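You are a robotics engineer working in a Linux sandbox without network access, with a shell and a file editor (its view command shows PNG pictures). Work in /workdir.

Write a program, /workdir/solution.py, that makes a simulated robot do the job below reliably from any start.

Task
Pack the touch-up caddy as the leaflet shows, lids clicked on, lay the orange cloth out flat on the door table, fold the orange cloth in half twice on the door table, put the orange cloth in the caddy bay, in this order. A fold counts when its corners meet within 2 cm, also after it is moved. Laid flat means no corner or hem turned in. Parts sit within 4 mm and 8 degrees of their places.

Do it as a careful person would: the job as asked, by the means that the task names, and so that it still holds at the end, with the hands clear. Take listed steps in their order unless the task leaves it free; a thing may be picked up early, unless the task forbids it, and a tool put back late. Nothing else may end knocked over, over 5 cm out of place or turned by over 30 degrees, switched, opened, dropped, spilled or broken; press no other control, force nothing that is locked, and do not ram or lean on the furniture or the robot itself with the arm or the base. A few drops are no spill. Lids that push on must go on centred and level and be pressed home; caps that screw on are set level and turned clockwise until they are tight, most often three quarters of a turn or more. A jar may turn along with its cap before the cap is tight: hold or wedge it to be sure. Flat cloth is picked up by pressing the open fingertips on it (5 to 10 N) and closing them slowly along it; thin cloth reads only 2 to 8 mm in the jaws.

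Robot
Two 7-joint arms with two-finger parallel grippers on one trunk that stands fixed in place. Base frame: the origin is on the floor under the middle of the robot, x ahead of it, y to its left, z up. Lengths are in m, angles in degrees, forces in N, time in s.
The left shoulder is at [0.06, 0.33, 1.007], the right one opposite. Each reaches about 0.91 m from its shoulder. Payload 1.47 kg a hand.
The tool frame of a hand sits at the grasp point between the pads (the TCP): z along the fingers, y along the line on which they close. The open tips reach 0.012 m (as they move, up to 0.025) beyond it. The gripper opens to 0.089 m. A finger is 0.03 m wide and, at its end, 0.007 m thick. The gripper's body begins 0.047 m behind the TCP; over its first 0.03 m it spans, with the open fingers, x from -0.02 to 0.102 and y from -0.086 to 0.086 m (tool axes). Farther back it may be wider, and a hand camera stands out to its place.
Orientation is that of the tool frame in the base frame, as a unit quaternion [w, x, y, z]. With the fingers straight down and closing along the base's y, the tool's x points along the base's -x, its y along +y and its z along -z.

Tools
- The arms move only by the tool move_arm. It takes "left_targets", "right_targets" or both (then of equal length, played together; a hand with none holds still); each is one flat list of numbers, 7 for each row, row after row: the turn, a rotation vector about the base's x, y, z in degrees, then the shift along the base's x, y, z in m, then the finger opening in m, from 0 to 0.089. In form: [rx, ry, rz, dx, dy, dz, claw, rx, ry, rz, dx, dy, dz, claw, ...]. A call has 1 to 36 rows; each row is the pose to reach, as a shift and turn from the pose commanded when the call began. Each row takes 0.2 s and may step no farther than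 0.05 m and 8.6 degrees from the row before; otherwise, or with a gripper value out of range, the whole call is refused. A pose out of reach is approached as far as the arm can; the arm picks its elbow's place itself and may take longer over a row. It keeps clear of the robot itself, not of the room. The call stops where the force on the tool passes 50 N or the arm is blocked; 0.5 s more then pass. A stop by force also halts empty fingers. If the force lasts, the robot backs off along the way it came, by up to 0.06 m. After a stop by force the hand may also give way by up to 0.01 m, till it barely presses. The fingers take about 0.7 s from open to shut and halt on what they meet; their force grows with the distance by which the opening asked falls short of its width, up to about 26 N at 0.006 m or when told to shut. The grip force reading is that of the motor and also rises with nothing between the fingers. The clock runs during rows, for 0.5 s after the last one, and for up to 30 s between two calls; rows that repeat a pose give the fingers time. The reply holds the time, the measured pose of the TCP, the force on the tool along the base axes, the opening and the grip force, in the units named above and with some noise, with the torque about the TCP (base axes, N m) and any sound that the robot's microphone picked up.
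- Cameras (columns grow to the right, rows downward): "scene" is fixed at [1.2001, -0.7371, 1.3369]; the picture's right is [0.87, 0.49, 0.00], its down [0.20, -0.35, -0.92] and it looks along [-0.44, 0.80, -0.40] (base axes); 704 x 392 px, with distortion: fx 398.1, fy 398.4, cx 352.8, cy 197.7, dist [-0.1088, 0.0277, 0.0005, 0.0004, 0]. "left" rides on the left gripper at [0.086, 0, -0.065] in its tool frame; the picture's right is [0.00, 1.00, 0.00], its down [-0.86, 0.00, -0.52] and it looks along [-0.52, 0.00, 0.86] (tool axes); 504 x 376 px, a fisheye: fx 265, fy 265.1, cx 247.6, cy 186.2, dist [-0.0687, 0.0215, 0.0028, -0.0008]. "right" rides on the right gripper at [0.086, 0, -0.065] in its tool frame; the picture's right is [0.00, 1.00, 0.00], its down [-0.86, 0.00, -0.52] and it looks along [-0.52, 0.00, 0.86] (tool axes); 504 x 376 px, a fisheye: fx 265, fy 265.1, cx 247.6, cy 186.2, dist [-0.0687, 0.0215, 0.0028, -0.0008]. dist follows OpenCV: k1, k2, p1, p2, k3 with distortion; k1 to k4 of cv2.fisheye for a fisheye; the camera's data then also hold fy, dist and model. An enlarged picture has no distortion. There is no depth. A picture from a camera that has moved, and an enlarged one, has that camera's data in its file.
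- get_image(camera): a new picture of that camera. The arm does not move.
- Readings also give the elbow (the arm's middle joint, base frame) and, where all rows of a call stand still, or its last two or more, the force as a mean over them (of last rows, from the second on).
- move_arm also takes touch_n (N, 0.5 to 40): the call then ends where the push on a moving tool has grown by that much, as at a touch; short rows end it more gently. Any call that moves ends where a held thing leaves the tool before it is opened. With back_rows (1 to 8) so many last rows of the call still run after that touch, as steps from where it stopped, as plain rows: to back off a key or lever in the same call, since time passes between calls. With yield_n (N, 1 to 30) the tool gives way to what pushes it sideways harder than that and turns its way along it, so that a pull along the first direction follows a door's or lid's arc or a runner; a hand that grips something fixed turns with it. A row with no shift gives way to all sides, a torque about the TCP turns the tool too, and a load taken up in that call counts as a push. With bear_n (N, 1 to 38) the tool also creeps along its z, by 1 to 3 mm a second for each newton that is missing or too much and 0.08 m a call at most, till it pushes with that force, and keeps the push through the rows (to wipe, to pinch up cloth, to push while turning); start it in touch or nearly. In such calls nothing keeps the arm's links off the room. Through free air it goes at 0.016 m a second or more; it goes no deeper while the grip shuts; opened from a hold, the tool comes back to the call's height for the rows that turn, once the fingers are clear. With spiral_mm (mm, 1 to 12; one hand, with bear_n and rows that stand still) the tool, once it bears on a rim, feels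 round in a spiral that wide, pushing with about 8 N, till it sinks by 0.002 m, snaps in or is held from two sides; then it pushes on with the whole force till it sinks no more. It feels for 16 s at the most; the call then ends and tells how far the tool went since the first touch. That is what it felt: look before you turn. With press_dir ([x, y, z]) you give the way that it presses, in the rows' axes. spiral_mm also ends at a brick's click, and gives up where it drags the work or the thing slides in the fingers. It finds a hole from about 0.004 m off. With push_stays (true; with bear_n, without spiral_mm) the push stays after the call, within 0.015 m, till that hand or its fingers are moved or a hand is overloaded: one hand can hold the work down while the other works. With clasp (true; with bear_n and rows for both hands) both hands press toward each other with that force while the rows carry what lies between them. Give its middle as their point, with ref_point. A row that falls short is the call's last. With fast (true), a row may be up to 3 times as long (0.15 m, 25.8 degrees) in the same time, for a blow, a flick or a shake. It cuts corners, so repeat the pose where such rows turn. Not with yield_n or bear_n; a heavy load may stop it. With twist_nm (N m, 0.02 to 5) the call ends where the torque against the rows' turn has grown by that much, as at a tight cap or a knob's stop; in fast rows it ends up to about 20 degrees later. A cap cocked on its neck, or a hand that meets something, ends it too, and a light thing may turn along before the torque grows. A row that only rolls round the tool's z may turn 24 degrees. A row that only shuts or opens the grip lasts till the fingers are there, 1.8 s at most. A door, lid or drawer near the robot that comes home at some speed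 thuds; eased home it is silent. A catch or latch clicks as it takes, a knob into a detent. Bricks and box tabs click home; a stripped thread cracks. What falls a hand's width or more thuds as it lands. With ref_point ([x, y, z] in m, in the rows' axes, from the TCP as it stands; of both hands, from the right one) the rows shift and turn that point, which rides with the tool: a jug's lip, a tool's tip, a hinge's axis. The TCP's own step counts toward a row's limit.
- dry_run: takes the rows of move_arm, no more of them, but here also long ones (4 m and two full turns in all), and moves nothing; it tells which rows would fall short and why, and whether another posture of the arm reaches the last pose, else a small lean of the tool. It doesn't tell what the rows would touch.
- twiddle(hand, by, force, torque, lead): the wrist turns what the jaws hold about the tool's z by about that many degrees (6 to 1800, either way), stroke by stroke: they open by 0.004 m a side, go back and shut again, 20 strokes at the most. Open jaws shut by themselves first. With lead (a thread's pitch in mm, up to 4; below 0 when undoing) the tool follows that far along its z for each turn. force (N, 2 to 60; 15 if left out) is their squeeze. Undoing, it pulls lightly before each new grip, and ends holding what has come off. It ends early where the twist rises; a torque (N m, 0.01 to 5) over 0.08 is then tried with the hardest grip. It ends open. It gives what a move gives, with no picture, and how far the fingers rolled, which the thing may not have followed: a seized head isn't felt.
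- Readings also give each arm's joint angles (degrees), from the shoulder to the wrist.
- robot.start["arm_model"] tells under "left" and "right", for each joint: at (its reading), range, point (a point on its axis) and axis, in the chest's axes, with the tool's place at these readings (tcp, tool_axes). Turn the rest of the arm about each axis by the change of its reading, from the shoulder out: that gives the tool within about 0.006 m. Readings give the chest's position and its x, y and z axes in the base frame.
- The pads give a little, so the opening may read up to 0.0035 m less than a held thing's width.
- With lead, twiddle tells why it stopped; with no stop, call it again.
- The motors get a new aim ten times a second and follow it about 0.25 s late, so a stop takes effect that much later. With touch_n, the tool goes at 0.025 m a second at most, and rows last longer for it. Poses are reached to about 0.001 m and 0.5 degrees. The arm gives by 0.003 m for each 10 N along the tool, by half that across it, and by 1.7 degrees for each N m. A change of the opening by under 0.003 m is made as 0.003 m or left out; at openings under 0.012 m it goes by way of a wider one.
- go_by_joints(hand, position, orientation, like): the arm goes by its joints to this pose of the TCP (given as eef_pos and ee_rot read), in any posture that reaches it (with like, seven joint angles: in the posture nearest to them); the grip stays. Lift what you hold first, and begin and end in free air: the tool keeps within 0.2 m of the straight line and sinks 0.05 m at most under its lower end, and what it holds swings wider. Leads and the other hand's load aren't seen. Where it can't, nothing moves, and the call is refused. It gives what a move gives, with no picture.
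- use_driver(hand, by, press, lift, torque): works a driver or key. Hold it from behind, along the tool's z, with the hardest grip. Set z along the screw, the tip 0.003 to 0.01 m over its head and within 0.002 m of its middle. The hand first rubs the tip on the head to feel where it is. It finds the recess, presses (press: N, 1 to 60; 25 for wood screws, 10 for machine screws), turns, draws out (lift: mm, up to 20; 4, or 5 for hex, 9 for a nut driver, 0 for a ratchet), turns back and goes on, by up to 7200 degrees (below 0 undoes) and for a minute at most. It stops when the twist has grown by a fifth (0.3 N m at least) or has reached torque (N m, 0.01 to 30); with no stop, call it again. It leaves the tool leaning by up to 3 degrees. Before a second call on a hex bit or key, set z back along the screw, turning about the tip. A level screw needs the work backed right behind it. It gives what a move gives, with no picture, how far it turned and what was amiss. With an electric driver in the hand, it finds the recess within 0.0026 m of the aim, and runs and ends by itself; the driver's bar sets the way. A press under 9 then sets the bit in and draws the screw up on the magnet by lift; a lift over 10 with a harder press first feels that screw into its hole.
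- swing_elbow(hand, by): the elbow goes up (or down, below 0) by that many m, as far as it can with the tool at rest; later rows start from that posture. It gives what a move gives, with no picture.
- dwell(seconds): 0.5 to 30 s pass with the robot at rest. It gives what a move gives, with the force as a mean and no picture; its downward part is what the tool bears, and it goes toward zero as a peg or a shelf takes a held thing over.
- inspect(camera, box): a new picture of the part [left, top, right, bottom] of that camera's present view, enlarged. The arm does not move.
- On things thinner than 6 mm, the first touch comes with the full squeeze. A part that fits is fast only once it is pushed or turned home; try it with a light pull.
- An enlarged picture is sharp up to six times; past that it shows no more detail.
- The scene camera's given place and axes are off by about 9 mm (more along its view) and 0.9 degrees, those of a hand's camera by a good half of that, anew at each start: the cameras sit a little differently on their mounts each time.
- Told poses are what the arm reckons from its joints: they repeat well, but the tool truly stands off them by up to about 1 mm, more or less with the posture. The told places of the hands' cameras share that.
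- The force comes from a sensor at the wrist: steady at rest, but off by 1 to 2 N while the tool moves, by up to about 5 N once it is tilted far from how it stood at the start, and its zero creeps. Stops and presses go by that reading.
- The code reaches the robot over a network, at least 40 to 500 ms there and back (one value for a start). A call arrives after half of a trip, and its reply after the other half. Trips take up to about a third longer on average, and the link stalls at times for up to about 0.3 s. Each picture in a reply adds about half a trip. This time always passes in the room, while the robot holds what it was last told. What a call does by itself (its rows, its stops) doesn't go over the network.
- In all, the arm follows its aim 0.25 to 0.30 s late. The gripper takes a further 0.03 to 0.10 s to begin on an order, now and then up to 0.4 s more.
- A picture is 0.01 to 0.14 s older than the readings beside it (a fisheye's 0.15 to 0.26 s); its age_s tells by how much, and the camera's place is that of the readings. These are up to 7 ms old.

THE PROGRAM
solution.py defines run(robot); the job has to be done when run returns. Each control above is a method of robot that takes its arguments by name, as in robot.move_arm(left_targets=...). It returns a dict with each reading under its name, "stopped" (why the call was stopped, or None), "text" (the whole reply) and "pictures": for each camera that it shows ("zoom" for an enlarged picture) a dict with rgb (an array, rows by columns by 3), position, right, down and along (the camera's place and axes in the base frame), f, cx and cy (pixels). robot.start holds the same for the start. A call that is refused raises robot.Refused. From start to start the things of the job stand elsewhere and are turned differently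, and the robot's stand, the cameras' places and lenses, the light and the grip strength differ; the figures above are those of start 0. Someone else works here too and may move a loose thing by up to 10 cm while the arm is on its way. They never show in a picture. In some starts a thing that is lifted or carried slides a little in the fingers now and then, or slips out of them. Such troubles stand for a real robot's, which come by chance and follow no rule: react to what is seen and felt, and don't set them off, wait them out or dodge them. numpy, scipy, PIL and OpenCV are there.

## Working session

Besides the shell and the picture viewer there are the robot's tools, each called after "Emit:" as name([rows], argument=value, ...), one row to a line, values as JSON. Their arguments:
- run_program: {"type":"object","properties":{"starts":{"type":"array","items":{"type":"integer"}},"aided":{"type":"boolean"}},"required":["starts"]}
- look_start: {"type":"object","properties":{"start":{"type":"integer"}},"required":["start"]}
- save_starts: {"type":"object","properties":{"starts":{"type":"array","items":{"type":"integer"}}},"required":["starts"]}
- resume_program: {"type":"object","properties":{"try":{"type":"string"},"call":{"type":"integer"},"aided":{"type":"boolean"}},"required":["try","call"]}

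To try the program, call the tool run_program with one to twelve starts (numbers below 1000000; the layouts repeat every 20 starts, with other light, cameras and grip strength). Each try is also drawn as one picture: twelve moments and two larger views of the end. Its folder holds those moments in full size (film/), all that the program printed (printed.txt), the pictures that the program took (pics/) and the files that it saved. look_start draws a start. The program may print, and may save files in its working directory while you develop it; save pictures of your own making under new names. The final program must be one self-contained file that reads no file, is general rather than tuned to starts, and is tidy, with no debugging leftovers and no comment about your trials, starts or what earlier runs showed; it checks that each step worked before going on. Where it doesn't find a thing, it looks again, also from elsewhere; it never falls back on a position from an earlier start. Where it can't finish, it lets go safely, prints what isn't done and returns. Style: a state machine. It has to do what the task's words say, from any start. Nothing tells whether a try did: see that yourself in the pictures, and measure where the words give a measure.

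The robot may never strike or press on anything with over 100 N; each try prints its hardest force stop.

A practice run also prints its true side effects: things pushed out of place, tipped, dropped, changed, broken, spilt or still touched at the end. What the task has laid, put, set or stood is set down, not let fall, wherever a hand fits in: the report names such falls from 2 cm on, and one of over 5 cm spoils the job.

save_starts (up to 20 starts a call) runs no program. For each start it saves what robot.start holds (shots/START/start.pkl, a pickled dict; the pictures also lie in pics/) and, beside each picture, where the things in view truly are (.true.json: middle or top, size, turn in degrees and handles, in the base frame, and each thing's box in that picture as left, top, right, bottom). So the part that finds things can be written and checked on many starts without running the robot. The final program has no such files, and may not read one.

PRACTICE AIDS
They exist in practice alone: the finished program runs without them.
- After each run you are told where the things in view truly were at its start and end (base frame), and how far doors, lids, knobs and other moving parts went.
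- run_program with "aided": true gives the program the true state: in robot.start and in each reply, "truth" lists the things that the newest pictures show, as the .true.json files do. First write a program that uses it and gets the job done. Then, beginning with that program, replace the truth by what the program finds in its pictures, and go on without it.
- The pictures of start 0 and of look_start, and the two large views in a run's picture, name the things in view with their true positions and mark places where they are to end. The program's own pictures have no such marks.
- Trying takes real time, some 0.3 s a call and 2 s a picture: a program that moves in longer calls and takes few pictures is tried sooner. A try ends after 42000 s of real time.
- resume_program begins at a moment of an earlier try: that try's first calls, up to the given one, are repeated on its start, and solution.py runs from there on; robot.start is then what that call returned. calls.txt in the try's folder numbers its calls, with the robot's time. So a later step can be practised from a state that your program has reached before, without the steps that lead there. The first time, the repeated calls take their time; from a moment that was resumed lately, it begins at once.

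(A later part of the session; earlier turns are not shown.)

```bash
cd /workdir; sed -n 260,480p src/g_fold.py
```

```text
        outline = self.outline
        self.strokes += 1
        for corner, gap in zip(outline.corners, outline.gaps):
            inward = unit(outline.corners.mean(0) - corner)
            xy = corner + (max(2 * gap + 0.024, 0.075) - STROKE / 2) * inward
            arms = self.rig.arms[::1 if corner[1] > self.y else -1]
            strokes = [self.plan(arm, xy, [wrap(heading(inward) + 90, 180)], STROKE, inward) for arm in arms if gap > self.BLUNT]
            for stroke in [stroke for stroke in strokes if stroke][:1]:
                dbg('stroke', stroke.arm.side, corner, gap, stroke.yaw, stroke.tilt)  #dbg
                if self.approach([stroke], 0):
                    self.unpinch([stroke])
                self.rig.go(stroke.arm, (*self.rest(stroke.arm), WIDE))
        return self.look_at_cloth

    def holds(self):
        """Pairs of spots for the two hands, the most promising first: the ends of a hem where one shows, else those of a diagonal."""
        outline = self.outline

        def at_hem(a, b):
            way = unit(b - a)
            return a + 0.03 * way + 0.012 * turned(way, 90), b - 0.03 * way + 0.012 * turned(way, 90)

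        if outline.share > 0.7:
            corners = np.where(outline.gaps[:, None] < 0.02, outline.corners, outline.nearest(outline.corners))
            far = max(range(4), key=lambda i: outline.outward(i)[0])
            turn_it = outline.gaps[[far - 1, far]].max() > max(outline.gaps[[far - 3, far - 2]].max(), 0.0075)
            for i in (far + np.array([-1, 0, 2] if turn_it else [0, -1, 2])) % 4:
                if max(outline.gaps[i - 1], outline.gaps[i]) < 0.05:
                    yield 'square', *at_hem(corners[i - 1], corners[i])
        for doubt, a, b in sorted(outline.hems(), key=lambda hem: hem[0]):
            if doubt < (7 if self.last == 'diagonal' else 2.2) and self.last != 'hem':
                yield 'hem', *at_hem(a, b)
        a, b = outline.ends()
        if length(b - a) > 0.335 and self.last != 'diagonal':
            yield 'diagonal', a + 0.03 * unit(b - a), b - 0.03 * unit(b - a)

    def pair(self, middle, angle, apart, height, yaw=-90, lean=(0, 0)):
        """Poses of both hands on a line at that angle, the left one ahead. Their yaw counts from the line; near the parked stand they lean away from it."""
        spots = [middle + side * apart / 2 * along(angle) for side in (1, -1)]
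        return {arm: carrying(xy, height, angle + yaw, (max(lean[0], 250 * (xy[0] - 0.66)), lean[1])) for arm, xy in zip(self.rig.arms, spots)}

    def carry(self, pairs, **options):
        return self.rig.move({arm: [pair[arm] for pair in pairs] for arm in self.rig.arms}, **options)

    def lay_from_both_hands(self):
        """Hangs the cloth from both hands, pulls it taut and draws it out on the table, the same face up.

        Where it can, it draws it up over the table's edge, which combs out corners that are tucked under."""
        rig, (a, b) = self.rig, (pinch.held for pinch in self.pinches)
        if not self.pinch(self.pinches):
            self.last = None
            return self.look_at_cloth
        angle, apart, middle = heading(a - b), length(a - b) - 0.008, (a + b) / 2
        toward_robot = (self.outline.middle - middle) @ along(angle - 90) > -0.02
        top, height = np.array([0.69 if toward_robot else 0.45, self.y]), 0.27 if self.last == 'diagonal' else 0.335
        lean = (10 * toward_robot, 0)
        self.carry([self.pair((middle + top) / 2, (angle + 90) / 2, apart, 0.6 * height), self.pair(top, 90, apart, height, lean=2 * np.array(lean))], still=1)
        before, spread = self.left.p[1] - self.right.p[1], np.array([0, (0.39 - apart) / 2, 0])
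        if min(self.left.width, self.right.width) > HOLDING:
            rig.move({self.left: [(self.left.p + spread, None)], self.right: [(self.right.p - spread, None)]}, step=0.02, touch_n=2)
            apart += self.left.p[1] - self.right.p[1] - before - 0.003
        dbg('taut', self.last, toward_robot, round(apart, 3), self.left.width, self.right.width)  #dbg
        self.last = 'diagonal' if apart > 0.3 else self.last
        drop = 0.3 if apart < 0.27 else 0.24
        if toward_robot or min(self.left.width, self.right.width) < HOLDING:
            end = 0.7 - drop
            path = [(0.78, drop + 0.03)] * 3 + [(0.768, drop), (end + 0.08, 0.025), (end, 0.008)]
        else:
            end = 0.42 + drop
            path = [(OFF_TABLE, drop + 0.03)] * 3 + [(OFF_TABLE, drop - 0.1), (0.41, drop - 0.1), (end - 0.06, 0.025), (end, 0.008)]
        pairs = [self.pair(np.array([x, self.y]), 90, apart, height, lean=lean) for x, height in path]
        if self.carry(pairs, step=0.04):
            self.carry([self.pair(np.array([0.6, self.y]), 90, apart, 0.2), pairs[-1]])
        self.let_go_at = (end, self.y) + np.outer((1, -1), (0, apart / 2))
        self.unpinch([self.release_at(arm, xy, 0, np.array([0, side]), 0 if toward_robot else 8) for arm, xy, side in zip(rig.arms, self.let_go_at, (-1, 1))])
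        self.square_lays += self.last == 'square'
        return self.look_at_cloth

    # ---- folding

    def fold_first(self):
        """Lifts the cloth by its midline, so that the halves hang together, and draws it out with the crease along x and one end over the table's edge."""
        opening, way = 0.05, along(-90)
        a, b = self.outline.midline(90)
        line = heading(a - b)
        a, b = a - HALF_FINGER * along(line), b + HALF_FINGER * along(line)
        pinches = [self.plan(arm, xy, [line], opening) for arm, xy in zip(self.rig.arms, (a, b))]
        if not all(pinches) or not self.pinch(pinches):
            self.count_lay()
            return self.lay_anew if self.chance.random() < 0.3 else self.look_at_cloth
        apart, drop = length(a - b) - 0.001, (SIDE - opening) / 2
        end = np.array([TABLE_NEAR - BITE + HALF_FINGER, self.CREASE_Y]) - opening / 2 * way

        def pair(near, angle, height, lean):
            return self.pair(near + apart / 2 * along(angle), angle, apart, height, 0, lean * along(angle + 90))

        start, skew = end - (drop + 0.065) * way + (0.012, 0), 15
        self.carry([pair(b + share * (start - b), line + share * (skew - line), drop + 0.03, 15 * share) for share in (0, 1 / 3, 2 / 3, 1)], step=0.025, still=2)
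        dbg_shot(self, 'up', start + (0.14, 0))  #dbg
        lay = [(0.97, drop + 0.01, 15), (0.69, drop - 0.015, 20), (0.2, 0.028, 30), (0, 0.011, 35)]
        self.carry([pair(end + share * (start - end), skew * share ** 1.5, height, lean) for share, height, lean in lay], step=0.025)
        dbg('folded', self.left.width, self.right.width)  #dbg
        self.leave_cloth(self.rig.arms, way)
        self.last, self.let_go_at = None, np.zeros((0, 2))
        return self.check_first_fold

    def leave_cloth(self, arms, way):
        """Opens the fingers a little and draws them off the edge that they hold, which they tip over."""
        leaving = [(0.004, 0, 0.012), (0.01, 0, 0.018), (0.024, 0.006, 0.018), (0.045, 0.025, 0.018), (0.04, 0.06, 0.018)]
        self.rig.move({arm: [(arm.p + at(ahead * way, rise), None, claw) for ahead, rise, claw in leaving] for arm in arms})

    def check_first_fold(self):
        outline = self.see(self.CREASE_Y + np.array([0.04, 0.25, -0.12]))
        short, long = np.sort(outline.sides).reshape(2, 2)
        if abs(short - SIDE / 2).max() < 0.012 and abs(long - SIDE).max() < 0.016 and outline.gaps.max() < 0.011:
            self.folds = 1
            return self.fold_second
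        return self.look_at_cloth

    def take_overhang(self):
        """Takes the cloth's near end by its faces: one finger holds it on the table's edge, the other one closes on it from below.

        Where too little of it stands over the edge, the first finger slides it there. Gives the spot, or None."""
        rig, arm = self.rig, self.left
        end = self.outline.midline(180)[0]
        edge = np.array([table_edge(self.eye.look((TABLE_NEAR, end[1]), (0.03, 0.19)), end[1]) + 0.003, end[1]])
        first = edge if edge[0] - end[0] > BITE - 0.007 else end + (BITE, 0)
        self.bite = first[0] - end[0]
        dbg('edge', edge, first, self.bite)  #dbg

        def pose(xy, height, lean, claw=SCOOP):
            R = leaning((lean, 0)) @ tool(90)
            return at(xy, TABLE + height) - tip_length(claw) * R[:, 2] - claw / 2 * R[:, 1], R, claw

        if rig.go(arm, pose(first, 0.12, 0), pose(first, 0.035, 0)):
            return None
        slide = [pose(first, height, 0) for height in (0.015, 0.004, 0)] + [pose(xy, 0, 0) for xy in np.linspace(first, edge, 1 + int(length(first - edge) / 0.008))]
        scoop = [pose(edge, 0.001, lean) for lean in range(0, 36, 7)] + [pose(edge, 0.001, 35, claw) for claw in np.linspace(SCOOP, 0.022, 6)]
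        stopped = rig.go(arm, *slide, *scoop, pose(edge, 0.006, 35, 0.014), pose(edge, 0.009, 35, 0.006), *[pose(edge, 0.01, 35, 0)] * 3)
        dbg('scoop', stopped, arm.width, arm.force)  #dbg
        dbg_shot(self, 'scooped', edge + (0.06, 0), 0.15, 0.9)  #dbg
        if stopped or arm.width < 2 * HOLDING:
            rig.go(arm, pose(edge, 0.012, 35), pose(edge, 0.012, 0), pose(edge, 0.1, 0))
            return None
        return edge

    def fold_second(self):
        """Draws the cloth nearer by one end, so that the new crease will lie over the table's edge, and lays that end on the other one."""
        rig, arm = self.rig, self.left
        near, far = self.outline.midline(180)
        spot, angle = self.take_overhang(), heading(far - near)
        if spot is None:
            self.count_lay()
            return self.check_first_fold
        way, upper = along(angle), SIDE / 2 - self.bite

        def pose(ahead, height, lean, turn=1):
            return carrying(spot + ahead * way, height, 90 + turn * angle, lean * way)

        rig.go(arm, pose(-0.02, 0.035, 30, 0), pose(-0.8 * upper, 0.92 * upper, 15, 0), step=0.02, still=2)
        dbg_shot(self, 'drawn', spot, 0.15, 0.93)  #dbg
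        rig.go(arm, pose(-0.35 * upper, upper, 10), pose(0.15 * upper, 0.92 * upper, 0), pose(0.45 * upper, 0.72 * upper, 0), step=0.02, still=2)
        expected = spot + (upper - BITE + self.bite) * way
        plan = Map(self.eye.look(expected, (0.06, 0.11)), expected, (0.06, 0.11))
        shift = far_end(plan.grid[cloth_mask(plan, self.job.wood) > 0], expected, angle)
        dbg('far end', expected, shift, self.eye.truth and tru(self.eye.truth).get('orange cloth', {}).get('own_corners'))  #dbg
        dbg_save(np.pad(cv2.resize(plan.rgb[..., ::-1].astype(np.uint8), None, fx=2, fy=2), ((95, 95), (30, 30), (0, 0))), 'far')  #dbg
        spot = expected + shift - self.bite * way
        rig.go(arm, pose(-0.008, 0.06, -20, 2), pose(0.003, 0.035, -33, 2), pose(0, 0.013, -35, 2), step=0.015, still=1)
        dbg('folded', arm.width)  #dbg
        dbg_shot(self, 'over', spot, 0.13, 0.9)  #dbg
        self.leave_cloth([arm], way)
        return self.check_second_fold

    def check_second_fold(self):
        outline = self.see(self.CREASE_Y + np.array([0.04, 0.25, -0.12]))
        if abs(outline.sides - SIDE / 2).max() < 0.016 and outline.gaps.max() < 0.016:
            self.folds = 2
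            return self.take_folded
        return self.look_at_cloth

    # ---- into the bay

    def take_folded(self):
        if self.take_overhang() is None:
            self.count_lay()
            return self.check_second_fold
        return self.stow

    def stow(self):
        """Hangs the folded cloth from the hand and draws it over the bay's side wall, so that its loose corners trail."""
        rig, arm, rack, drop = self.rig, self.left, self.job.rack, SIDE / 2 - self.bite
        way, floor = along(rack[2] + 90), BAY_FLOOR - TABLE
        end = placed(rack, BAY_MIDDLE) + (drop - SIDE / 4 + 0.002) * way
        start, lifted = end - (drop + 0.11) * way, arm.p[:2] + (drop + 0.02, 0)
        rig.go(arm, carrying(arm.p[:2] + (0.6 * drop, 0), 0.8 * drop, 90, (20, 0)), carrying(lifted, drop + 0.03, 90), step=0.025)
        dbg_shot(self, 'lifted', arm.p)  #dbg
        rig.go(arm, *[carrying(lifted + share * (start - lifted), drop + 0.03, 90 + share * (rack[2] - 90)) for share in (1 / 3, 2 / 3, 1)], step=0.025, still=2)
        dbg_shot(self, 'over', start)  #dbg
        lay = [(drop + 0.1, drop + 0.02, 0), (drop + 0.02, drop - 0.005, 10), (0.04, floor + 0.035, 25), (0, floor + 0.013, 30)]
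        rig.go(arm, *[carrying(end - back * way, height, rack[2], -lean * way) for back, height, lean in lay], step=0.02)
        dbg('stowed', arm.width)  #dbg
        dbg_shot(self, 'laid', end, 0.14, 0.9)  #dbg
        rig.go(arm, *[(arm.p + at(ahead * way, rise), None, claw) for ahead, rise, claw in ((0.002, 0, 0.012), (0.008, 0.001, 0.016), (0.02, 0.012, 0.016), (0.035, 0.035, 0.016), (0.04, 0.12, 0.016))])
        return self.check_bay

    def check_bay(self):
        rack = self.job.rack
        outline = self.see(rack[1] + np.array([0, -0.3, -0.55]), BAY_FLOOR + 0.004)
        inside = (abs(own(rack, outline.rim) - BAY_MIDDLE) < BAY_HALF + 0.006).all()
        self.stowed = inside and abs(outline.share - 0.25) < 0.05
        return self.job.standing.bring_back if self.stowed else self.look_at_cloth
```

```bash
cd /workdir; cat src/f_pack.py; diff src_028/g_fold.py src/g_fold.py | head -220
```

```text
# ---------------------------------------------------------------- the job, as states that each return the next one

@dataclass(eq=False)
class Seat:
    kind: Kind
    colour: str
    spot: np.ndarray   # in the rack's frame
    tries: int = 0
    filled: bool = False


class Packing:
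    """The states that find the caddy and pack it."""

    PECKS = np.vstack([np.zeros((1, 2)), 0.0011 * along(np.arange(0, 360, 60)), 0.002 * along(np.arange(15, 360, 36))])

    def __init__(self, job):
        self.job, self.rig, self.eye, self.arm = job, job.rig, job.eye, job.rig.left
        self.seat = self.way = self.held = self.load = None
        self.seats, self.loose = [], []
        self.vain_looks = 0

    def goal(self, seat):
        return np.array([*placed(self.job.rack, seat.spot), self.job.rack[2]])

    def seated(self):
        return [Part(s.kind, s.colour, self.goal(s), s.kind.home) for s in self.seats if s.filled]

    def obstacles(self, but=None):
        return np.vstack([caddy_cloud(self.job.rack)] + [part.cloud() for part in self.seated() + self.loose if part is not but])

    def look_down(self, xy, half, z, yaw=10.0):
        """A close view from straight above a spot."""
        self.rig.go(self.arm, (at(self.arm.p, max(self.arm.p[2], 1.0)), None), (*self.eye.pose(at(xy, 1.11), yaw, 28), 0.07), still=1)
        return self.eye.look(xy, half, z)

    def refit_rack(self, view, reaches):
        rack, _, agreeing = fit_rims([view.picture], self.eye.mount, RACK_RIMS, self.job.rack, RACK_TOP, reaches)
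        dbg('   rack', (rack - self.job.rack) * [1e3, 1e3, 1], round(agreeing, 2))  #dbg
        if agreeing > 0.4:
            self.job.rack = rack
        return agreeing > 0.4

    def find_caddy(self):
        for y in (0.6, 0.35, 0.75, 0.1):
            self.rig.go(self.arm, self.eye.pose([0.55, y, 1.33], 0, 28), still=1)
            view = self.eye.look((0.62, y), (0.2, 0.3))
            self.job.rack = spot_rack(view, (0.62, y), (0.22, 0.35))
            if self.job.rack is not None and self.calibrate(view):
                return self.survey_parts
        raise Trouble('the caddy was not found')

    def calibrate(self, far_view):
        """Finds the camera's mount and the rack's pose from views at several turns, and lists the seats."""
        pictures = [far_view.picture]
        for y, yaw in ((0.06, 0), (0.0, 75), (0.0, -40), (-0.06, 0)):
            self.rig.go(self.arm, self.eye.pose(at(placed(self.job.rack, (0.02, y)), 1.11), self.job.rack[2] + yaw, 25), still=2)
            pictures.append(self.eye.look(placed(self.job.rack, (0.018, 0)), (0.05, 0.12), RACK_TOP).picture)
        rack, mount, agreeing = fit_rims(pictures, np.zeros(6), RACK_RIMS, self.job.rack, RACK_TOP, (0.008, 0.005, 0.003, 0.0015, 0.001), True)
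        dbg('rack', rack, mount, agreeing)  #dbg
        if agreeing < 0.7:
            return False
        self.job.rack, self.eye.mount = rack, mount
        view = View(far_view.picture, mount)
        self.job.wood = wood_tint(view, rack)
        columns = list(zip(read_strips(view, self.job.wood, rack), COLUMNS))
        self.seats = ([Seat(STICK, paint, np.array([SLOT_X, y])) for paint, y in columns] + [Seat(JAR, paint, np.array([0, y])) for paint, y in columns]
                      + [Seat(LID, 'black', np.array([0, y])) for y in COLUMNS] + [Seat(MARKER, 'walnut', np.array([0, MARKER_Y]))])
        return True

    def survey_parts(self):
        """Lists the loose parts in and around the caddy; each look that misses a part is made from another side."""
        side = (0.0, 0.12, -0.12)[self.vain_looks % 3]
        middle = placed(self.job.rack, (-0.09, side))
        self.rig.go(self.arm, (at(self.arm.p, max(self.arm.p[2], 1.02)), None), (*self.eye.pose(at(middle - (0.02, 0), 1.29), 0, 25), WIDE), still=1)
        self.rig.raise_elbow(self.arm)
        view = self.eye.look(middle, 0.2)
        rough = spot_rack(view, middle, 0.25) if not self.refit_rack(view, (0.003, 0.0015)) else None
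        if rough is not None:
            self.job.rack = rough
            self.refit_rack(view, (0.004, 0.002))
        marks = [Part(STICK, '', at(placed(self.job.rack, (STRIP_X, y)), self.job.rack[2]), RACK_TOP - STICK.height) for y in COLUMNS]
        marks += [Part(MARKER, '', at(placed(self.job.rack, (0, MARKER_Y)), 0), RACK_TOP - MARKER.height)] + self.seated()
        self.loose = []
        for seat in sorted((s for s in self.seats if not s.filled), key=lambda s: -s.kind.width):
            z = BAY_FLOOR + seat.kind.height
            pose = spot_part(view, self.job.wood, seat.kind, seat.colour, middle, 0.2, z, marks + self.loose)
            if pose is not None:
                foot = ground(self.job.rack, pose)
                pose[:2] = view.points(view.pixels(at(pose, z)), foot + seat.kind.height)
                self.loose.append(Part(seat.kind, seat.colour, pose, foot))
        dbg('loose', [(p.kind.name, p.colour, np.round(p.pose, 3).tolist()) for p in self.loose])  #dbg
        self.seat = None
        return self.check_rack

    def check_rack(self):
        """Measures the rack from close by, and sees whether the part just let go sits in its seat."""
        seat = self.seat
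        view = self.look_down(self.goal(seat) if seat else placed(self.job.rack, (0.02, 0)), (0.07, 0.19), RACK_TOP)
        steady = self.refit_rack(view, (0.002, 0.001))
        if seat:
            top = seat.kind.home + seat.kind.height
            view = self.eye.look(self.goal(seat), 0.045, top)
            pose = spot_part(view, self.job.wood, seat.kind, seat.colour, self.goal(seat), 0.006, top)
            if pose is not None:
                pose = measure_part(view, self.eye.mount, Part(seat.kind, seat.colour, pose, seat.kind.home))
                dbg('   seated', (own(self.job.rack, pose) - seat.spot) * 1e3, wrap(pose[2] - self.job.rack[2], 180))  #dbg
                straight = seat.kind.round or abs(wrap(pose[2] - self.job.rack[2], 180)) < 4
                seat.filled = straight and length(own(self.job.rack, pose) - seat.spot) < 0.004
            if not (seat.filled and steady):
                return self.survey_parts
        return self.choose_part

    def choose_part(self):
        """Of the leaflet's present step, takes the part that is easiest to get at."""
        waiting = [s for s in self.seats if not s.filled]
        if not waiting:
            return self.job.standing.note_place
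        step = [s for s in waiting if s.kind is waiting[0].kind and s.tries < 6]
        if not step:
            raise Trouble(f'the {waiting[0].colour} {waiting[0].kind.name} could not be packed')
        choices = [(plan_transfer(self.arm, part, self.goal(seat), self.obstacles(part)), seat)
                   for seat in step for part in self.loose if part.kind is seat.kind and part.colour == seat.colour]
        if not choices:
            self.vain_looks += 1
            step[0].tries += 2
            return self.survey_parts
        self.way, self.seat = max(choices, key=lambda choice: choice[0].merit - 0.02 * length(choice[0].part.pose[:2] - self.goal(choice[1])[:2]))
        self.seat.tries += 1
        return self.take_part

    def take_part(self):
        rig, arm, part = self.rig, self.arm, self.way.part
        dbg('==', part.kind.name, part.colour, rig.reply['time_s'])  #dbg
        view = self.look_down(part.pose, 0.05, part.top, self.way.take_yaw)
        pose = spot_part(view, self.job.wood, part.kind, part.colour, part.pose, 0.008, part.top)
        if pose is None:
            dbg('   GONE')  #dbg
            return self.survey_parts
        part.pose = pose
        part.pose = measure_part(view, self.eye.mount, part)
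        self.way = way = plan_transfer(arm, part, self.goal(self.seat), self.obstacles(part))
        dbg('   at', part.pose, 'room %.4f' % way.room, way.turn, way.tilt, round(way.shift, 3), way.take_yaw, true_near(self.eye.truth, part.pose))  #dbg
        if way.room < 0.001:
            return self.nudge_part
        p, R = way.hand(part.pose, part.foot, way.take_yaw)
        over = p + (part.kind.height - part.kind.grip + 0.008) * UP
        rig.go(arm, (at(p, max(over[2], 0.995)), R, way.opening), (over, R))
        blocked = rig.go(arm, (p, R), step=0.005, touch_n=4) or arm.p[2] > p[2] + 0.002
        if not blocked:
            rig.go(arm, (None, None, way.span - 0.008))
        dbg('   held', blocked, arm.width, (arm.p - p) * 1e3, arm.force)  #dbg
        if blocked or abs(arm.width - way.span) > 0.002:
            rig.go(arm, (None, None, way.opening), (arm.p + 0.03 * UP, None))
            return self.survey_parts
        self.held = (at(part.pose, part.foot) - arm.p) @ arm.R * (1, 0, 1), arm.R
        self.load = np.vstack([(part.cloud() - arm.p) @ arm.R, hand_points(way.span)])
        return self.seat_part

    def holding(self, xy, z, yaw):
        """Hand pose that has the held part's foot there."""
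        foot, taken = self.held
        R = Rot.from_euler('z', yaw - 90 - heading(taken[:, 1]), degrees=True).as_matrix() @ taken
        return at(xy, z) - R @ foot, R

    def foot(self):
        return self.arm.p + self.arm.R @ self.held[0]

    def carry(self, xy, z, yaw):
        """Takes the held part to just over a spot, no higher than the things on the way ask for. False if it was lost."""
        arm, rack = self.arm, self.job.rack
        end = self.holding(xy, z + 0.008, yaw)
        gate = end[0][:2] + placed(rack, (-0.065, own(rack, xy)[1])) - xy[:2]
        route = plan_carry(Relief(rack, self.obstacles(self.way.part)), self.load, (arm.p, arm.R), end, gate)
        route = dbg_carry(self, route)  #dbg
        stopped = self.rig.go(arm, *route, step=0.025)
        if stopped: dbg('   CARRY', stopped, self.arm.width)  #dbg
        return not stopped and abs(arm.width - self.way.span) < 0.002

    def seat_part(self):
        """Lowers the part into its seat; where it lands on the rim, it is lifted and tried a little aside."""
        rig, arm, kind, goal = self.rig, self.arm, self.seat.kind, self.goal(self.seat)
        if not self.carry(goal, kind.mouth, self.way.leave_yaw):
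            return self.put_back
        bottom = kind.mouth - 0.004 if kind is STICK else kind.home
        rig.go(arm, self.holding(goal, kind.mouth + 0.002, self.way.leave_yaw), step=0.005, touch_n=3)
        for count, peck in enumerate(self.PECKS):
            aim = goal[:2] + turned(peck, goal[2])
            aside = at(aim - self.foot()[:2], 0)
            if count:
                rig.go(arm, (arm.p + 0.003 * UP, None))
            rig.go(arm, (arm.p + aside, None), (arm.p + aside + (bottom - self.foot()[2]) * UP, None), step=0.004, touch_n=3)
            dbg('   peck', peck * 1e3, (self.foot() - at(goal, kind.mouth)) * 1e3, arm.width, str(heard(rig))[:40])  #dbg
            if abs(arm.width - self.way.span) > 0.002:
                break
            if self.foot()[2] < kind.entered:
                self.loose.remove(self.way.part)
                return self.press_lid if kind is LID else self.let_go
        return self.put_back

    def press_lid(self):
        """Lets go of the lid and presses on its middle with the fingertips, harder and harder, until it snaps home."""
        rig, arm, yaw = self.rig, self.arm, self.way.leave_yaw
        goal, top = self.goal(self.seat)[:2], LID.home + LID.height
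        tilt = arm.least_tilt(goal + HALF_FINGER * along(yaw), top - 0.02, yaw)
        p, R = tip_pose(goal + min(0.004 * tilt, HALF_FINGER) * along(yaw), top, yaw, tilt, 0.008)
        rig.go(arm, (None, None, self.way.opening), (None, None), (arm.p + 0.02 * UP, None))
        for force in (16, 27, 38, 38):
            rig.go(arm, (p + 0.014 * UP, R, 0.008), (p + 0.007 * UP, R), still=1)
            rig.go(arm, (None, None), still=4, bear_n=force, press_dir=[0, 0, -1])
            dbg('   thumb', force, (arm.p - p) * 1e3, arm.force, heard(rig))  #dbg
            home = 'snap' in rig.reply['text'] or 'click' in rig.reply['text']
            rig.go(arm, (arm.p + 0.045 * UP, None), step=0.015)
            dbg('   lifted', (arm.p - p) * 1e3, arm.force)  #dbg
            if home:
                break
        return self.check_rack

    def let_go(self):
        self.rig.go(self.arm, (None, None, self.way.opening), (None, None), (self.arm.p + 0.03 * UP, None))
        return self.check_rack

    def put_back(self):
        """Sets a part that would not go in down where it came from, so that it can be taken afresh."""
        rig, arm, part = self.rig, self.arm, self.way.part
        dbg('   PUT BACK', arm.width)  #dbg
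        if arm.width > self.way.span - 0.005 and self.carry(part.pose, part.foot, self.way.take_yaw):
            rig.go(arm, (arm.p + (part.foot - 0.003 - self.foot()[2]) * UP, None), step=0.004, touch_n=3)
        rig.go(arm, (None, None, self.way.opening), (None, None), (arm.p + 0.03 * UP, None))
        return self.survey_parts

    def nudge_part(self):
        """Slides a part that the fingers cannot get around into the open."""
        rig, arm, part = self.rig, self.arm, self.way.part
        nudge = plan_nudge(arm, part, self.goal(self.seat), self.obstacles(part))
        if nudge:
            (p, R), shift = nudge
            rig.go(arm, (at(p, 0.995), R, 0), (p + 0.012 * UP, R))
            rig.go(arm, (p - 0.003 * UP, R), step=0.004, touch_n=2)
            dbg('   nudge', shift, (arm.p - p) * 1e3, arm.force)  #dbg
            rig.go(arm, (arm.p + shift, None), step=0.005, bear_n=2.5, press_dir=[0, 0, -1])
            dbg('   nudged', (arm.p - p) * 1e3, arm.force)  #dbg
            rig.go(arm, (arm.p + 0.03 * UP, None))
        return self.survey_parts
78,79c78,80
<     MOST_LAYS = 22
<     BITE = 0.026   # how much of the folded cloth the fingers take
---
>     MOST_LAYS = 26
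>     BLUNT = 0.0065     # a corner that falls short by more is stroked
>     CREASE_Y = 0.075   # where both arms reach the ends of a crease that runs along x
84c85
<         self.outline = self.pinches = None
---
>         self.outline = self.pinches = self.bite = None
111c112
<             plan = Map(self.eye.look((0.68, y), (0.3, 0.34)), (0.68, y), (0.3, 0.34), z, 0.003)
---
>             plan = Map(self.eye.look((0.65, y), 0.34), (0.65, y), 0.34, z, 0.003)
128,130c129,133
<         floor = ground(self.job.rack, xy)
<         cloud = np.vstack([self.job.packing.obstacles(), stand_cloud(self.job.standing.pose)])
<         return plan_pinch(arm, xy, floor, yaws, opening, inward, cloud) if floor < RACK_TOP else None
---
>         """A pinch, or None; there is none on the rack, nor past the stand's end, where other things lie."""
>         floor, standing = ground(self.job.rack, xy), self.job.standing
>         if floor >= RACK_TOP or xy[1] < standing.home[1] - STAND_HALF[1] + 0.015:
>             return None
>         return plan_pinch(arm, xy, floor, yaws, opening, inward, np.vstack([self.job.packing.obstacles(), stand_cloud(standing.pose)]))
168c171
<         return Pinch(arm, xy - ONE_LAYER / 2 * inward, TABLE, yaw, tilt if tilt < 32 else 0, ONE_LAYER, inward)
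---
>         return Pinch(arm, xy - PINCH / 2 * inward, TABLE, yaw, tilt if tilt < 32 else 0, PINCH, inward)
184c187
<                 pinch = self.plan(self.left, tip.xy + inset * tip.inward, wrap(around(heading(tip.inward) + 90 + turn, 15), 180), ONE_LAYER, tip.inward * (turn != 90))
---
>                 pinch = self.plan(self.left, tip.xy + inset * tip.inward, wrap(around(heading(tip.inward) + 90 + turn, 15), 180), PINCH, tip.inward * (turn != 90))
190,191c193,194
<     def lay_from_one_hand(self, courses):
<         """Lets the cloth hang from a tip and draws it out, the same face up, along the one of the courses (start, end) that suits the wrist."""
---
>     def lay_from_one_hand(self, courses, turn_over=False):
>         """Lets the cloth hang from a tip and draws it out along the one of the courses (start, end) that suits the wrist."""
200c203,204
<         yaw, start, end = min(((wrap(pinch.yaw + heading(start - end) - heading(tip.inward)), start, end) for start, end in courses), key=lambda course: abs(course[0]))
---
>         trailing = pinch.yaw - heading(tip.inward) + 180 * turn_over
>         yaw, start, end = min(((wrap(trailing + heading(start - end)), start, end) for start, end in courses), key=lambda course: abs(course[0]))
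208c212
<             rig.go(arm, (at(arm.p, max(arm.p[2], TABLE + 0.2)), None, ONE_LAYER))
---
>             rig.go(arm, (at(arm.p, max(arm.p[2], TABLE + 0.2)), None, PINCH))
223a228
>         """A cloth that was spread out before is turned over, which brings corners that are tucked under to the top."""
225c230
<         self.lay_from_one_hand([ends, ends[::-1] + (0, -0.05)])
---
>         self.lay_from_one_hand([ends, ends[::-1] + (0, -0.05)], self.last == 'square')
234c239
<         if outline.share > 0.9 and outline.gaps.max() > 0.0055 and not self.strokes:
---
>         if outline.share > 0.9 and outline.gaps.max() > self.BLUNT and not self.strokes:
240a246,247
>         if self.last == 'square' and self.square_lays % 4 == 0:
>             return self.lay_anew
245c252
<             self.pinches = [self.plan(self.left, a, yaws, ONE_LAYER, b - a), self.plan(self.right, b, yaws, ONE_LAYER, a - b)]
---
>             self.pinches = [self.plan(self.left, a, yaws, PINCH, b - a), self.plan(self.right, b, yaws, PINCH, a - b)]
259c266
<             strokes = [self.plan(arm, xy, [wrap(heading(inward) + 90, 180)], STROKE, inward) for arm in arms if gap > 0.0055]
---
>             strokes = [self.plan(arm, xy, [wrap(heading(inward) + 90, 180)], STROKE, inward) for arm in arms if gap > self.BLUNT]
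289,295c296,299
<     def pair(self, middle, angle, apart, height, yaws=(-90, -90), lean=(0, 0), splay=0):
<         """Poses of both hands on a line at that angle, the left one ahead. Their yaws count from the line; near the parked stand they lean away from it."""
<         poses = {}
<         for arm, side, yaw in zip(self.rig.arms, (1, -1), yaws):
<             xy = middle + side * apart / 2 * along(angle)
<             poses[arm] = carrying(xy, height, angle + yaw, (max(lean[0], 250 * (xy[0] - 0.66)), lean[1]) - side * splay * along(angle))
<         return poses
---
>     def pair(self, middle, angle, apart, height, yaw=-90, lean=(0, 0)):
>         """Poses of both hands on a line at that angle, the left one ahead. Their yaw counts from the line; near the parked stand they lean away from it."""
>         spots = [middle + side * apart / 2 * along(angle) for side in (1, -1)]
>         return {arm: carrying(xy, height, angle + yaw, (max(lean[0], 250 * (xy[0] - 0.66)), lean[1])) for arm, xy in zip(self.rig.arms, spots)}
336,339c340,344
<     def fold(self, facing, opening, yaws, splay, angle, crease):
<         """Lifts the cloth by its midline, so that the halves hang together, turns that line to `angle` and draws the cloth out with its crease at a spot."""
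<         a, b = self.outline.midline(facing)
<         line, way = heading(a - b), along(angle + 90)
---
>     def fold_first(self):
>         """Lifts the cloth by its midline, so that the halves hang together, and draws it out with the crease along x and one end over the table's edge."""
>         opening, way = 0.05, along(-90)
>         a, b = self.outline.midline(90)
>         line = heading(a - b)
341,343c346
<         pinches = [self.plan(arm, xy, [line + yaw], opening) for arm, xy, yaw in zip(self.rig.arms, (a, b), yaws)]
<         for pinch in pinches if all(pinches) and splay else ():
<             pinch.tilt = -splay
---
>         pinches = [self.plan(arm, xy, [line], opening) for arm, xy in zip(self.rig.arms, (a, b))]
345,357c348,360
<             return False
< 
<         def pair(xy, angle, height, lean=0):
<             return self.pair(xy, angle, length(a - b) - 0.001, height, yaws, -lean * along(angle + 90), splay)
< 
<         drop, middle = (SIDE - opening) / 2, (a + b) / 2
<         end = crease - opening / 2 * way
<         start = end - (drop + 0.065) * way
<         lift = [pair(middle + share * (start - middle), line + share * (angle - line), drop + 0.03) for share in (0, 1 / 3, 2 / 3, 1)]
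<         self.carry(lift, step=0.025, still=2)
<         dbg_shot(self, 'up', start)  #dbg
<         lay = [(drop + 0.06, drop + 0.01, 0), (drop + 0.005, drop - 0.015, 10), (0.04, 0.028, 30), (0, 0.011, 35)]
<         self.carry([pair(end - back * way, angle, height, lean) for back, height, lean in lay], step=0.025)
---
>             self.count_lay()
>             return self.lay_anew if self.chance.random() < 0.3 else self.look_at_cloth
>         apart, drop = length(a - b) - 0.001, (SIDE - opening) / 2
>         end = np.array([TABLE_NEAR - BITE + HALF_FINGER, self.CREASE_Y]) - opening / 2 * way
> 
>         def pair(near, angle, height, lean):
>             return self.pair(near + apart / 2 * along(angle), angle, apart, height, 0, lean * along(angle + 90))
> 
>         start, skew = end - (drop + 0.065) * way + (0.012, 0), 15
>         self.carry([pair(b + share * (start - b), line + share * (skew - line), drop + 0.03, 15 * share) for share in (0, 1 / 3, 2 / 3, 1)], step=0.025, still=2)
>         dbg_shot(self, 'up', start + (0.14, 0))  #dbg
>         lay = [(0.97, drop + 0.01, 15), (0.69, drop - 0.015, 20), (0.2, 0.028, 30), (0, 0.011, 35)]
>         self.carry([pair(end + share * (start - end), skew * share ** 1.5, height, lean) for share, height, lean in lay], step=0.025)
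359c362
<         self.leave_crease(self.rig.arms, way)
---
>         self.leave_cloth(self.rig.arms, way)
361c364
<         return True
---
>         return self.check_first_fold
363,364c366,367
<     def leave_crease(self, arms, way):
<         """Opens the fingers a little and draws them off the crease, which they tip over."""
---
>     def leave_cloth(self, arms, way):
>         """Opens the fingers a little and draws them off the edge that they hold, which they tip over."""
368,373d370
<     def fold_first(self):
<         if self.fold(90, 0.05, (0, 0), 0, 30, np.array([0.583, self.y - 0.015]) + SIDE / 4 * along(120)):
<             return self.check_first_fold
<         self.count_lay()
<         return self.lay_anew if self.chance.random() < 0.3 else self.look_at_cloth
< 
375c372
<         outline = self.see_in_room()
---
>         outline = self.see(self.CREASE_Y + np.array([0.04, 0.25, -0.12]))
377c374
<         if abs(outline.share - 0.5) < 0.05 and short.max() < SIDE / 2 + 0.018 and abs(long - SIDE).max() < 0.02 and outline.gaps.max() < 0.014:
---
>         if abs(short - SIDE / 2).max() < 0.012 and abs(long - SIDE).max() < 0.016 and outline.gaps.max() < 0.011:
381a379,405
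>     def take_overhang(self):
>         """Takes the cloth's near end by its faces: one finger holds it on the table's edge, the other one closes on it from below.
> 
>         Where too little of it stands over the edge, the first finger slides it there. Gives the spot, or None."""
>         rig, arm = self.rig, self.left
>         end = self.outline.midline(180)[0]
>         edge = np.array([table_edge(self.eye.look((TABLE_NEAR, end[1]), (0.03, 0.19)), end[1]) + 0.003, end[1]])
>         first = edge if edge[0] - end[0] > BITE - 0.007 else end + (BITE, 0)
>         self.bite = first[0] - end[0]
>         dbg('edge', edge, first, self.bite)  #dbg
> 
>         def pose(xy, height, lean, claw=SCOOP):
>             R = leaning((lean, 0)) @ tool(90)
>             return at(xy, TABLE + height) - tip_length(claw) * R[:, 2] - claw / 2 * R[:, 1], R, claw
> 
>         if rig.go(arm, pose(first, 0.12, 0), pose(first, 0.035, 0)):
>             return None
>         slide = [pose(first, height, 0) for height in (0.015, 0.004, 0)] + [pose(xy, 0, 0) for xy in np.linspace(first, edge, 1 + int(length(first - edge) / 0.008))]
>         scoop = [pose(edge, 0.001, lean) for lean in range(0, 36, 7)] + [pose(edge, 0.001, 35, claw) for claw in np.linspace(SCOOP, 0.022, 6)]
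>         stopped = rig.go(arm, *slide, *scoop, pose(edge, 0.006, 35, 0.014), pose(edge, 0.009, 35, 0.006), *[pose(edge, 0.01, 35, 0)] * 3)
>         dbg('scoop', stopped, arm.width, arm.force)  #dbg
>         dbg_shot(self, 'scooped', edge + (0.06, 0), 0.15, 0.9)  #dbg
>         if stopped or arm.width < 2 * HOLDING:
>             rig.go(arm, pose(edge, 0.012, 35), pose(edge, 0.012, 0), pose(edge, 0.1, 0))
>             return None
>         return edge
> 
383,387c407,432
<         if self.fold(120, ALL_LAYERS, (0, -180), 6 * (self.failures % 2), 90, np.array([TABLE_NEAR + 0.04, self.y - 0.03])):
<             return self.check_second_fold
<         self.count_lay()
<         self.failures += 1
<         return self.check_first_fold
---
>         """Draws the cloth nearer by one end, so that the new crease will lie over the table's edge, and lays that end on the other one."""
>         rig, arm = self.rig, self.left
>         near, far = self.outline.midline(180)
>         spot, angle = self.take_overhang(), heading(far - near)
>         if spot is None:
>             self.count_lay()
>             return self.check_first_fold
>         way, upper = along(angle), SIDE / 2 - self.bite
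> 
>         def pose(ahead, height, lean, turn=1):
>             return carrying(spot + ahead * way, height, 90 + turn * angle, lean * way)
> 
>         rig.go(arm, pose(-0.02, 0.035, 30, 0), pose(-0.8 * upper, 0.92 * upper, 15, 0), step=0.02, still=2)
>         dbg_shot(self, 'drawn', spot, 0.15, 0.93)  #dbg
>         rig.go(arm, pose(-0.35 * upper, upper, 10), pose(0.15 * upper, 0.92 * upper, 0), pose(0.45 * upper, 0.72 * upper, 0), step=0.02, still=2)
>         expected = spot + (upper - BITE + self.bite) * way
>         plan = Map(self.eye.look(expected, (0.06, 0.11)), expected, (0.06, 0.11))
>         shift = far_end(plan.grid[cloth_mask(plan, self.job.wood) > 0], expected, angle)
>         dbg('far end', expected, shift, self.eye.truth and tru(self.eye.truth).get('orange cloth', {}).get('own_corners'))  #dbg
>         dbg_save(np.pad(cv2.resize(plan.rgb[..., ::-1].astype(np.uint8), None, fx=2, fy=2), ((95, 95), (30, 30), (0, 0))), 'far')  #dbg
>         spot = expected + shift - self.bite * way
>         rig.go(arm, pose(-0.008, 0.06, -20, 2), pose(0.003, 0.035, -33, 2), pose(0, 0.013, -35, 2), step=0.015, still=1)
>         dbg('folded', arm.width)  #dbg
>         dbg_shot(self, 'over', spot, 0.13, 0.9)  #dbg
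>         self.leave_cloth([arm], way)
>         return self.check_second_fold
390,391c435,436
<         outline = self.see_in_room()
<         if abs(outline.share - 0.26) < 0.04 and abs(outline.sides - SIDE / 2).max() < 0.025:
```

```bash
cd /workdir
for d in runs/030_start*; do echo $d $(grep -n "> fold_first" $d/log.txt | head -3 | tr '\n' ' ') ; done; grep -h "^scoop" runs/028_start*/log.txt runs/030*/log.txt; cat dev/x10.py; ls runs/030_start25; head -5 runs/030_start25/calls.txt
```

```text
runs/030_start21 43:> fold_first 178.3 95:> fold_first 393.6
runs/030_start22
runs/030_start23 34:> fold_first 136.0
runs/030_start25 64:> fold_first 257.9
runs/030_start26 79:> fold_first 425.4
runs/030_start29 54:> fold_first 192.5
runs/030_start30
runs/030_start32 60:> fold_first 301.7
runs/030_start35 67:> fold_first 284.2
runs/030_start37 43:> fold_first 208.2
runs/030_start39 41:> fold_first 172.1 81:> fold_first 345.2
runs/030_start40 35:> fold_first 142.2 66:> fold_first 279.0 96:> fold_first 418.2
scoop None 0.0033 [-0.6  0.   1.4]
scoop None 0.0112 [ 0.  -0.3 -1.1]
scoop None 0.0027 [-0.6 -0.8  0.7]
scoop None 0.0032 [ 0.  -0.4  1.2]
scoop None 0.0032 [0.4 0.5 0.9]
scoop None 0.0031 [-0.5 -0.6  3.3]
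scoop None 0.0019 [ 0.  -0.4  0.9]
scoop None 0.0108 [-0.2  0.6  0.3]
scoop None 0.0072 [-5.4  0.  -0.6]
import traceback, time
def mk(c, ang, a, b):
    o = Map.__new__(Map); o.cell = 0.001; o.origin = np.array(c) + 0.25; rows, cols = np.indices((500, 500)); o.grid = o.xy(np.dstack([cols, rows])); q = abs(turned(o.grid - c, -ang)); return Outline(o, ((q[..., 0] < a / 2) & (q[..., 1] < b / 2)).astype(np.uint8))
def run(robot):
    global HOLDING
    job = Job(robot); state = dbg_begin(job, job.get_ready); F = job.folding; rig = job.rig
    while state.__name__ != 'look_at_cloth':
        dbg_state(job, state)
        state = job.standing.note_place if state.__name__ == 'survey_parts' else state()
    HOLDING = -1
    def park(y):
        plans = {F.left: [(*job.eye.pose([0.52, y, 1.36], 0, 26), WIDE)], F.right: [(*F.rest(F.right), WIDE)]}; rig.move(plans, still=1)
        for arm in plans: rig.raise_elbow(arm)
    for c, ang in (((.575, F.y), 3), ((.53, F.y - .1), -6)):
        try:
            park(F.y); DBG['state'] = 'fold1'; F.outline = mk(c, ang, .31, .31); dbg(F.fold_first().__name__)
            park(.115); DBG['state'] = 'fold2'; F.outline = mk((.499, .153), ang / 2, .312, .156); dbg(F.fold_second().__name__)
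        except Exception: dbg('ERROR', traceback.format_exc()[-900:])
calls.txt
film
film.png
joints.txt
log.txt
outlines.pkl
pics
printed.txt
see00.png
see01.png
see02.png
see03.png
see04.png
see05.png
see06.png
see07.png
see08.png
see09.png
see10.png
see11.png
see12.png
see13.png
see14.png
see15.png
see16.png
see17.png
see18.png
see19.png
see20.png
see21.png
see22.png
see23.png
see24.png
see25.png
see26.png
solution.py
1 2.2 s move_arm
2 6.4 s go_by_joints
3 10.8 s go_by_joints
4 11.8 s move_arm
5 11.8 s inspect
```

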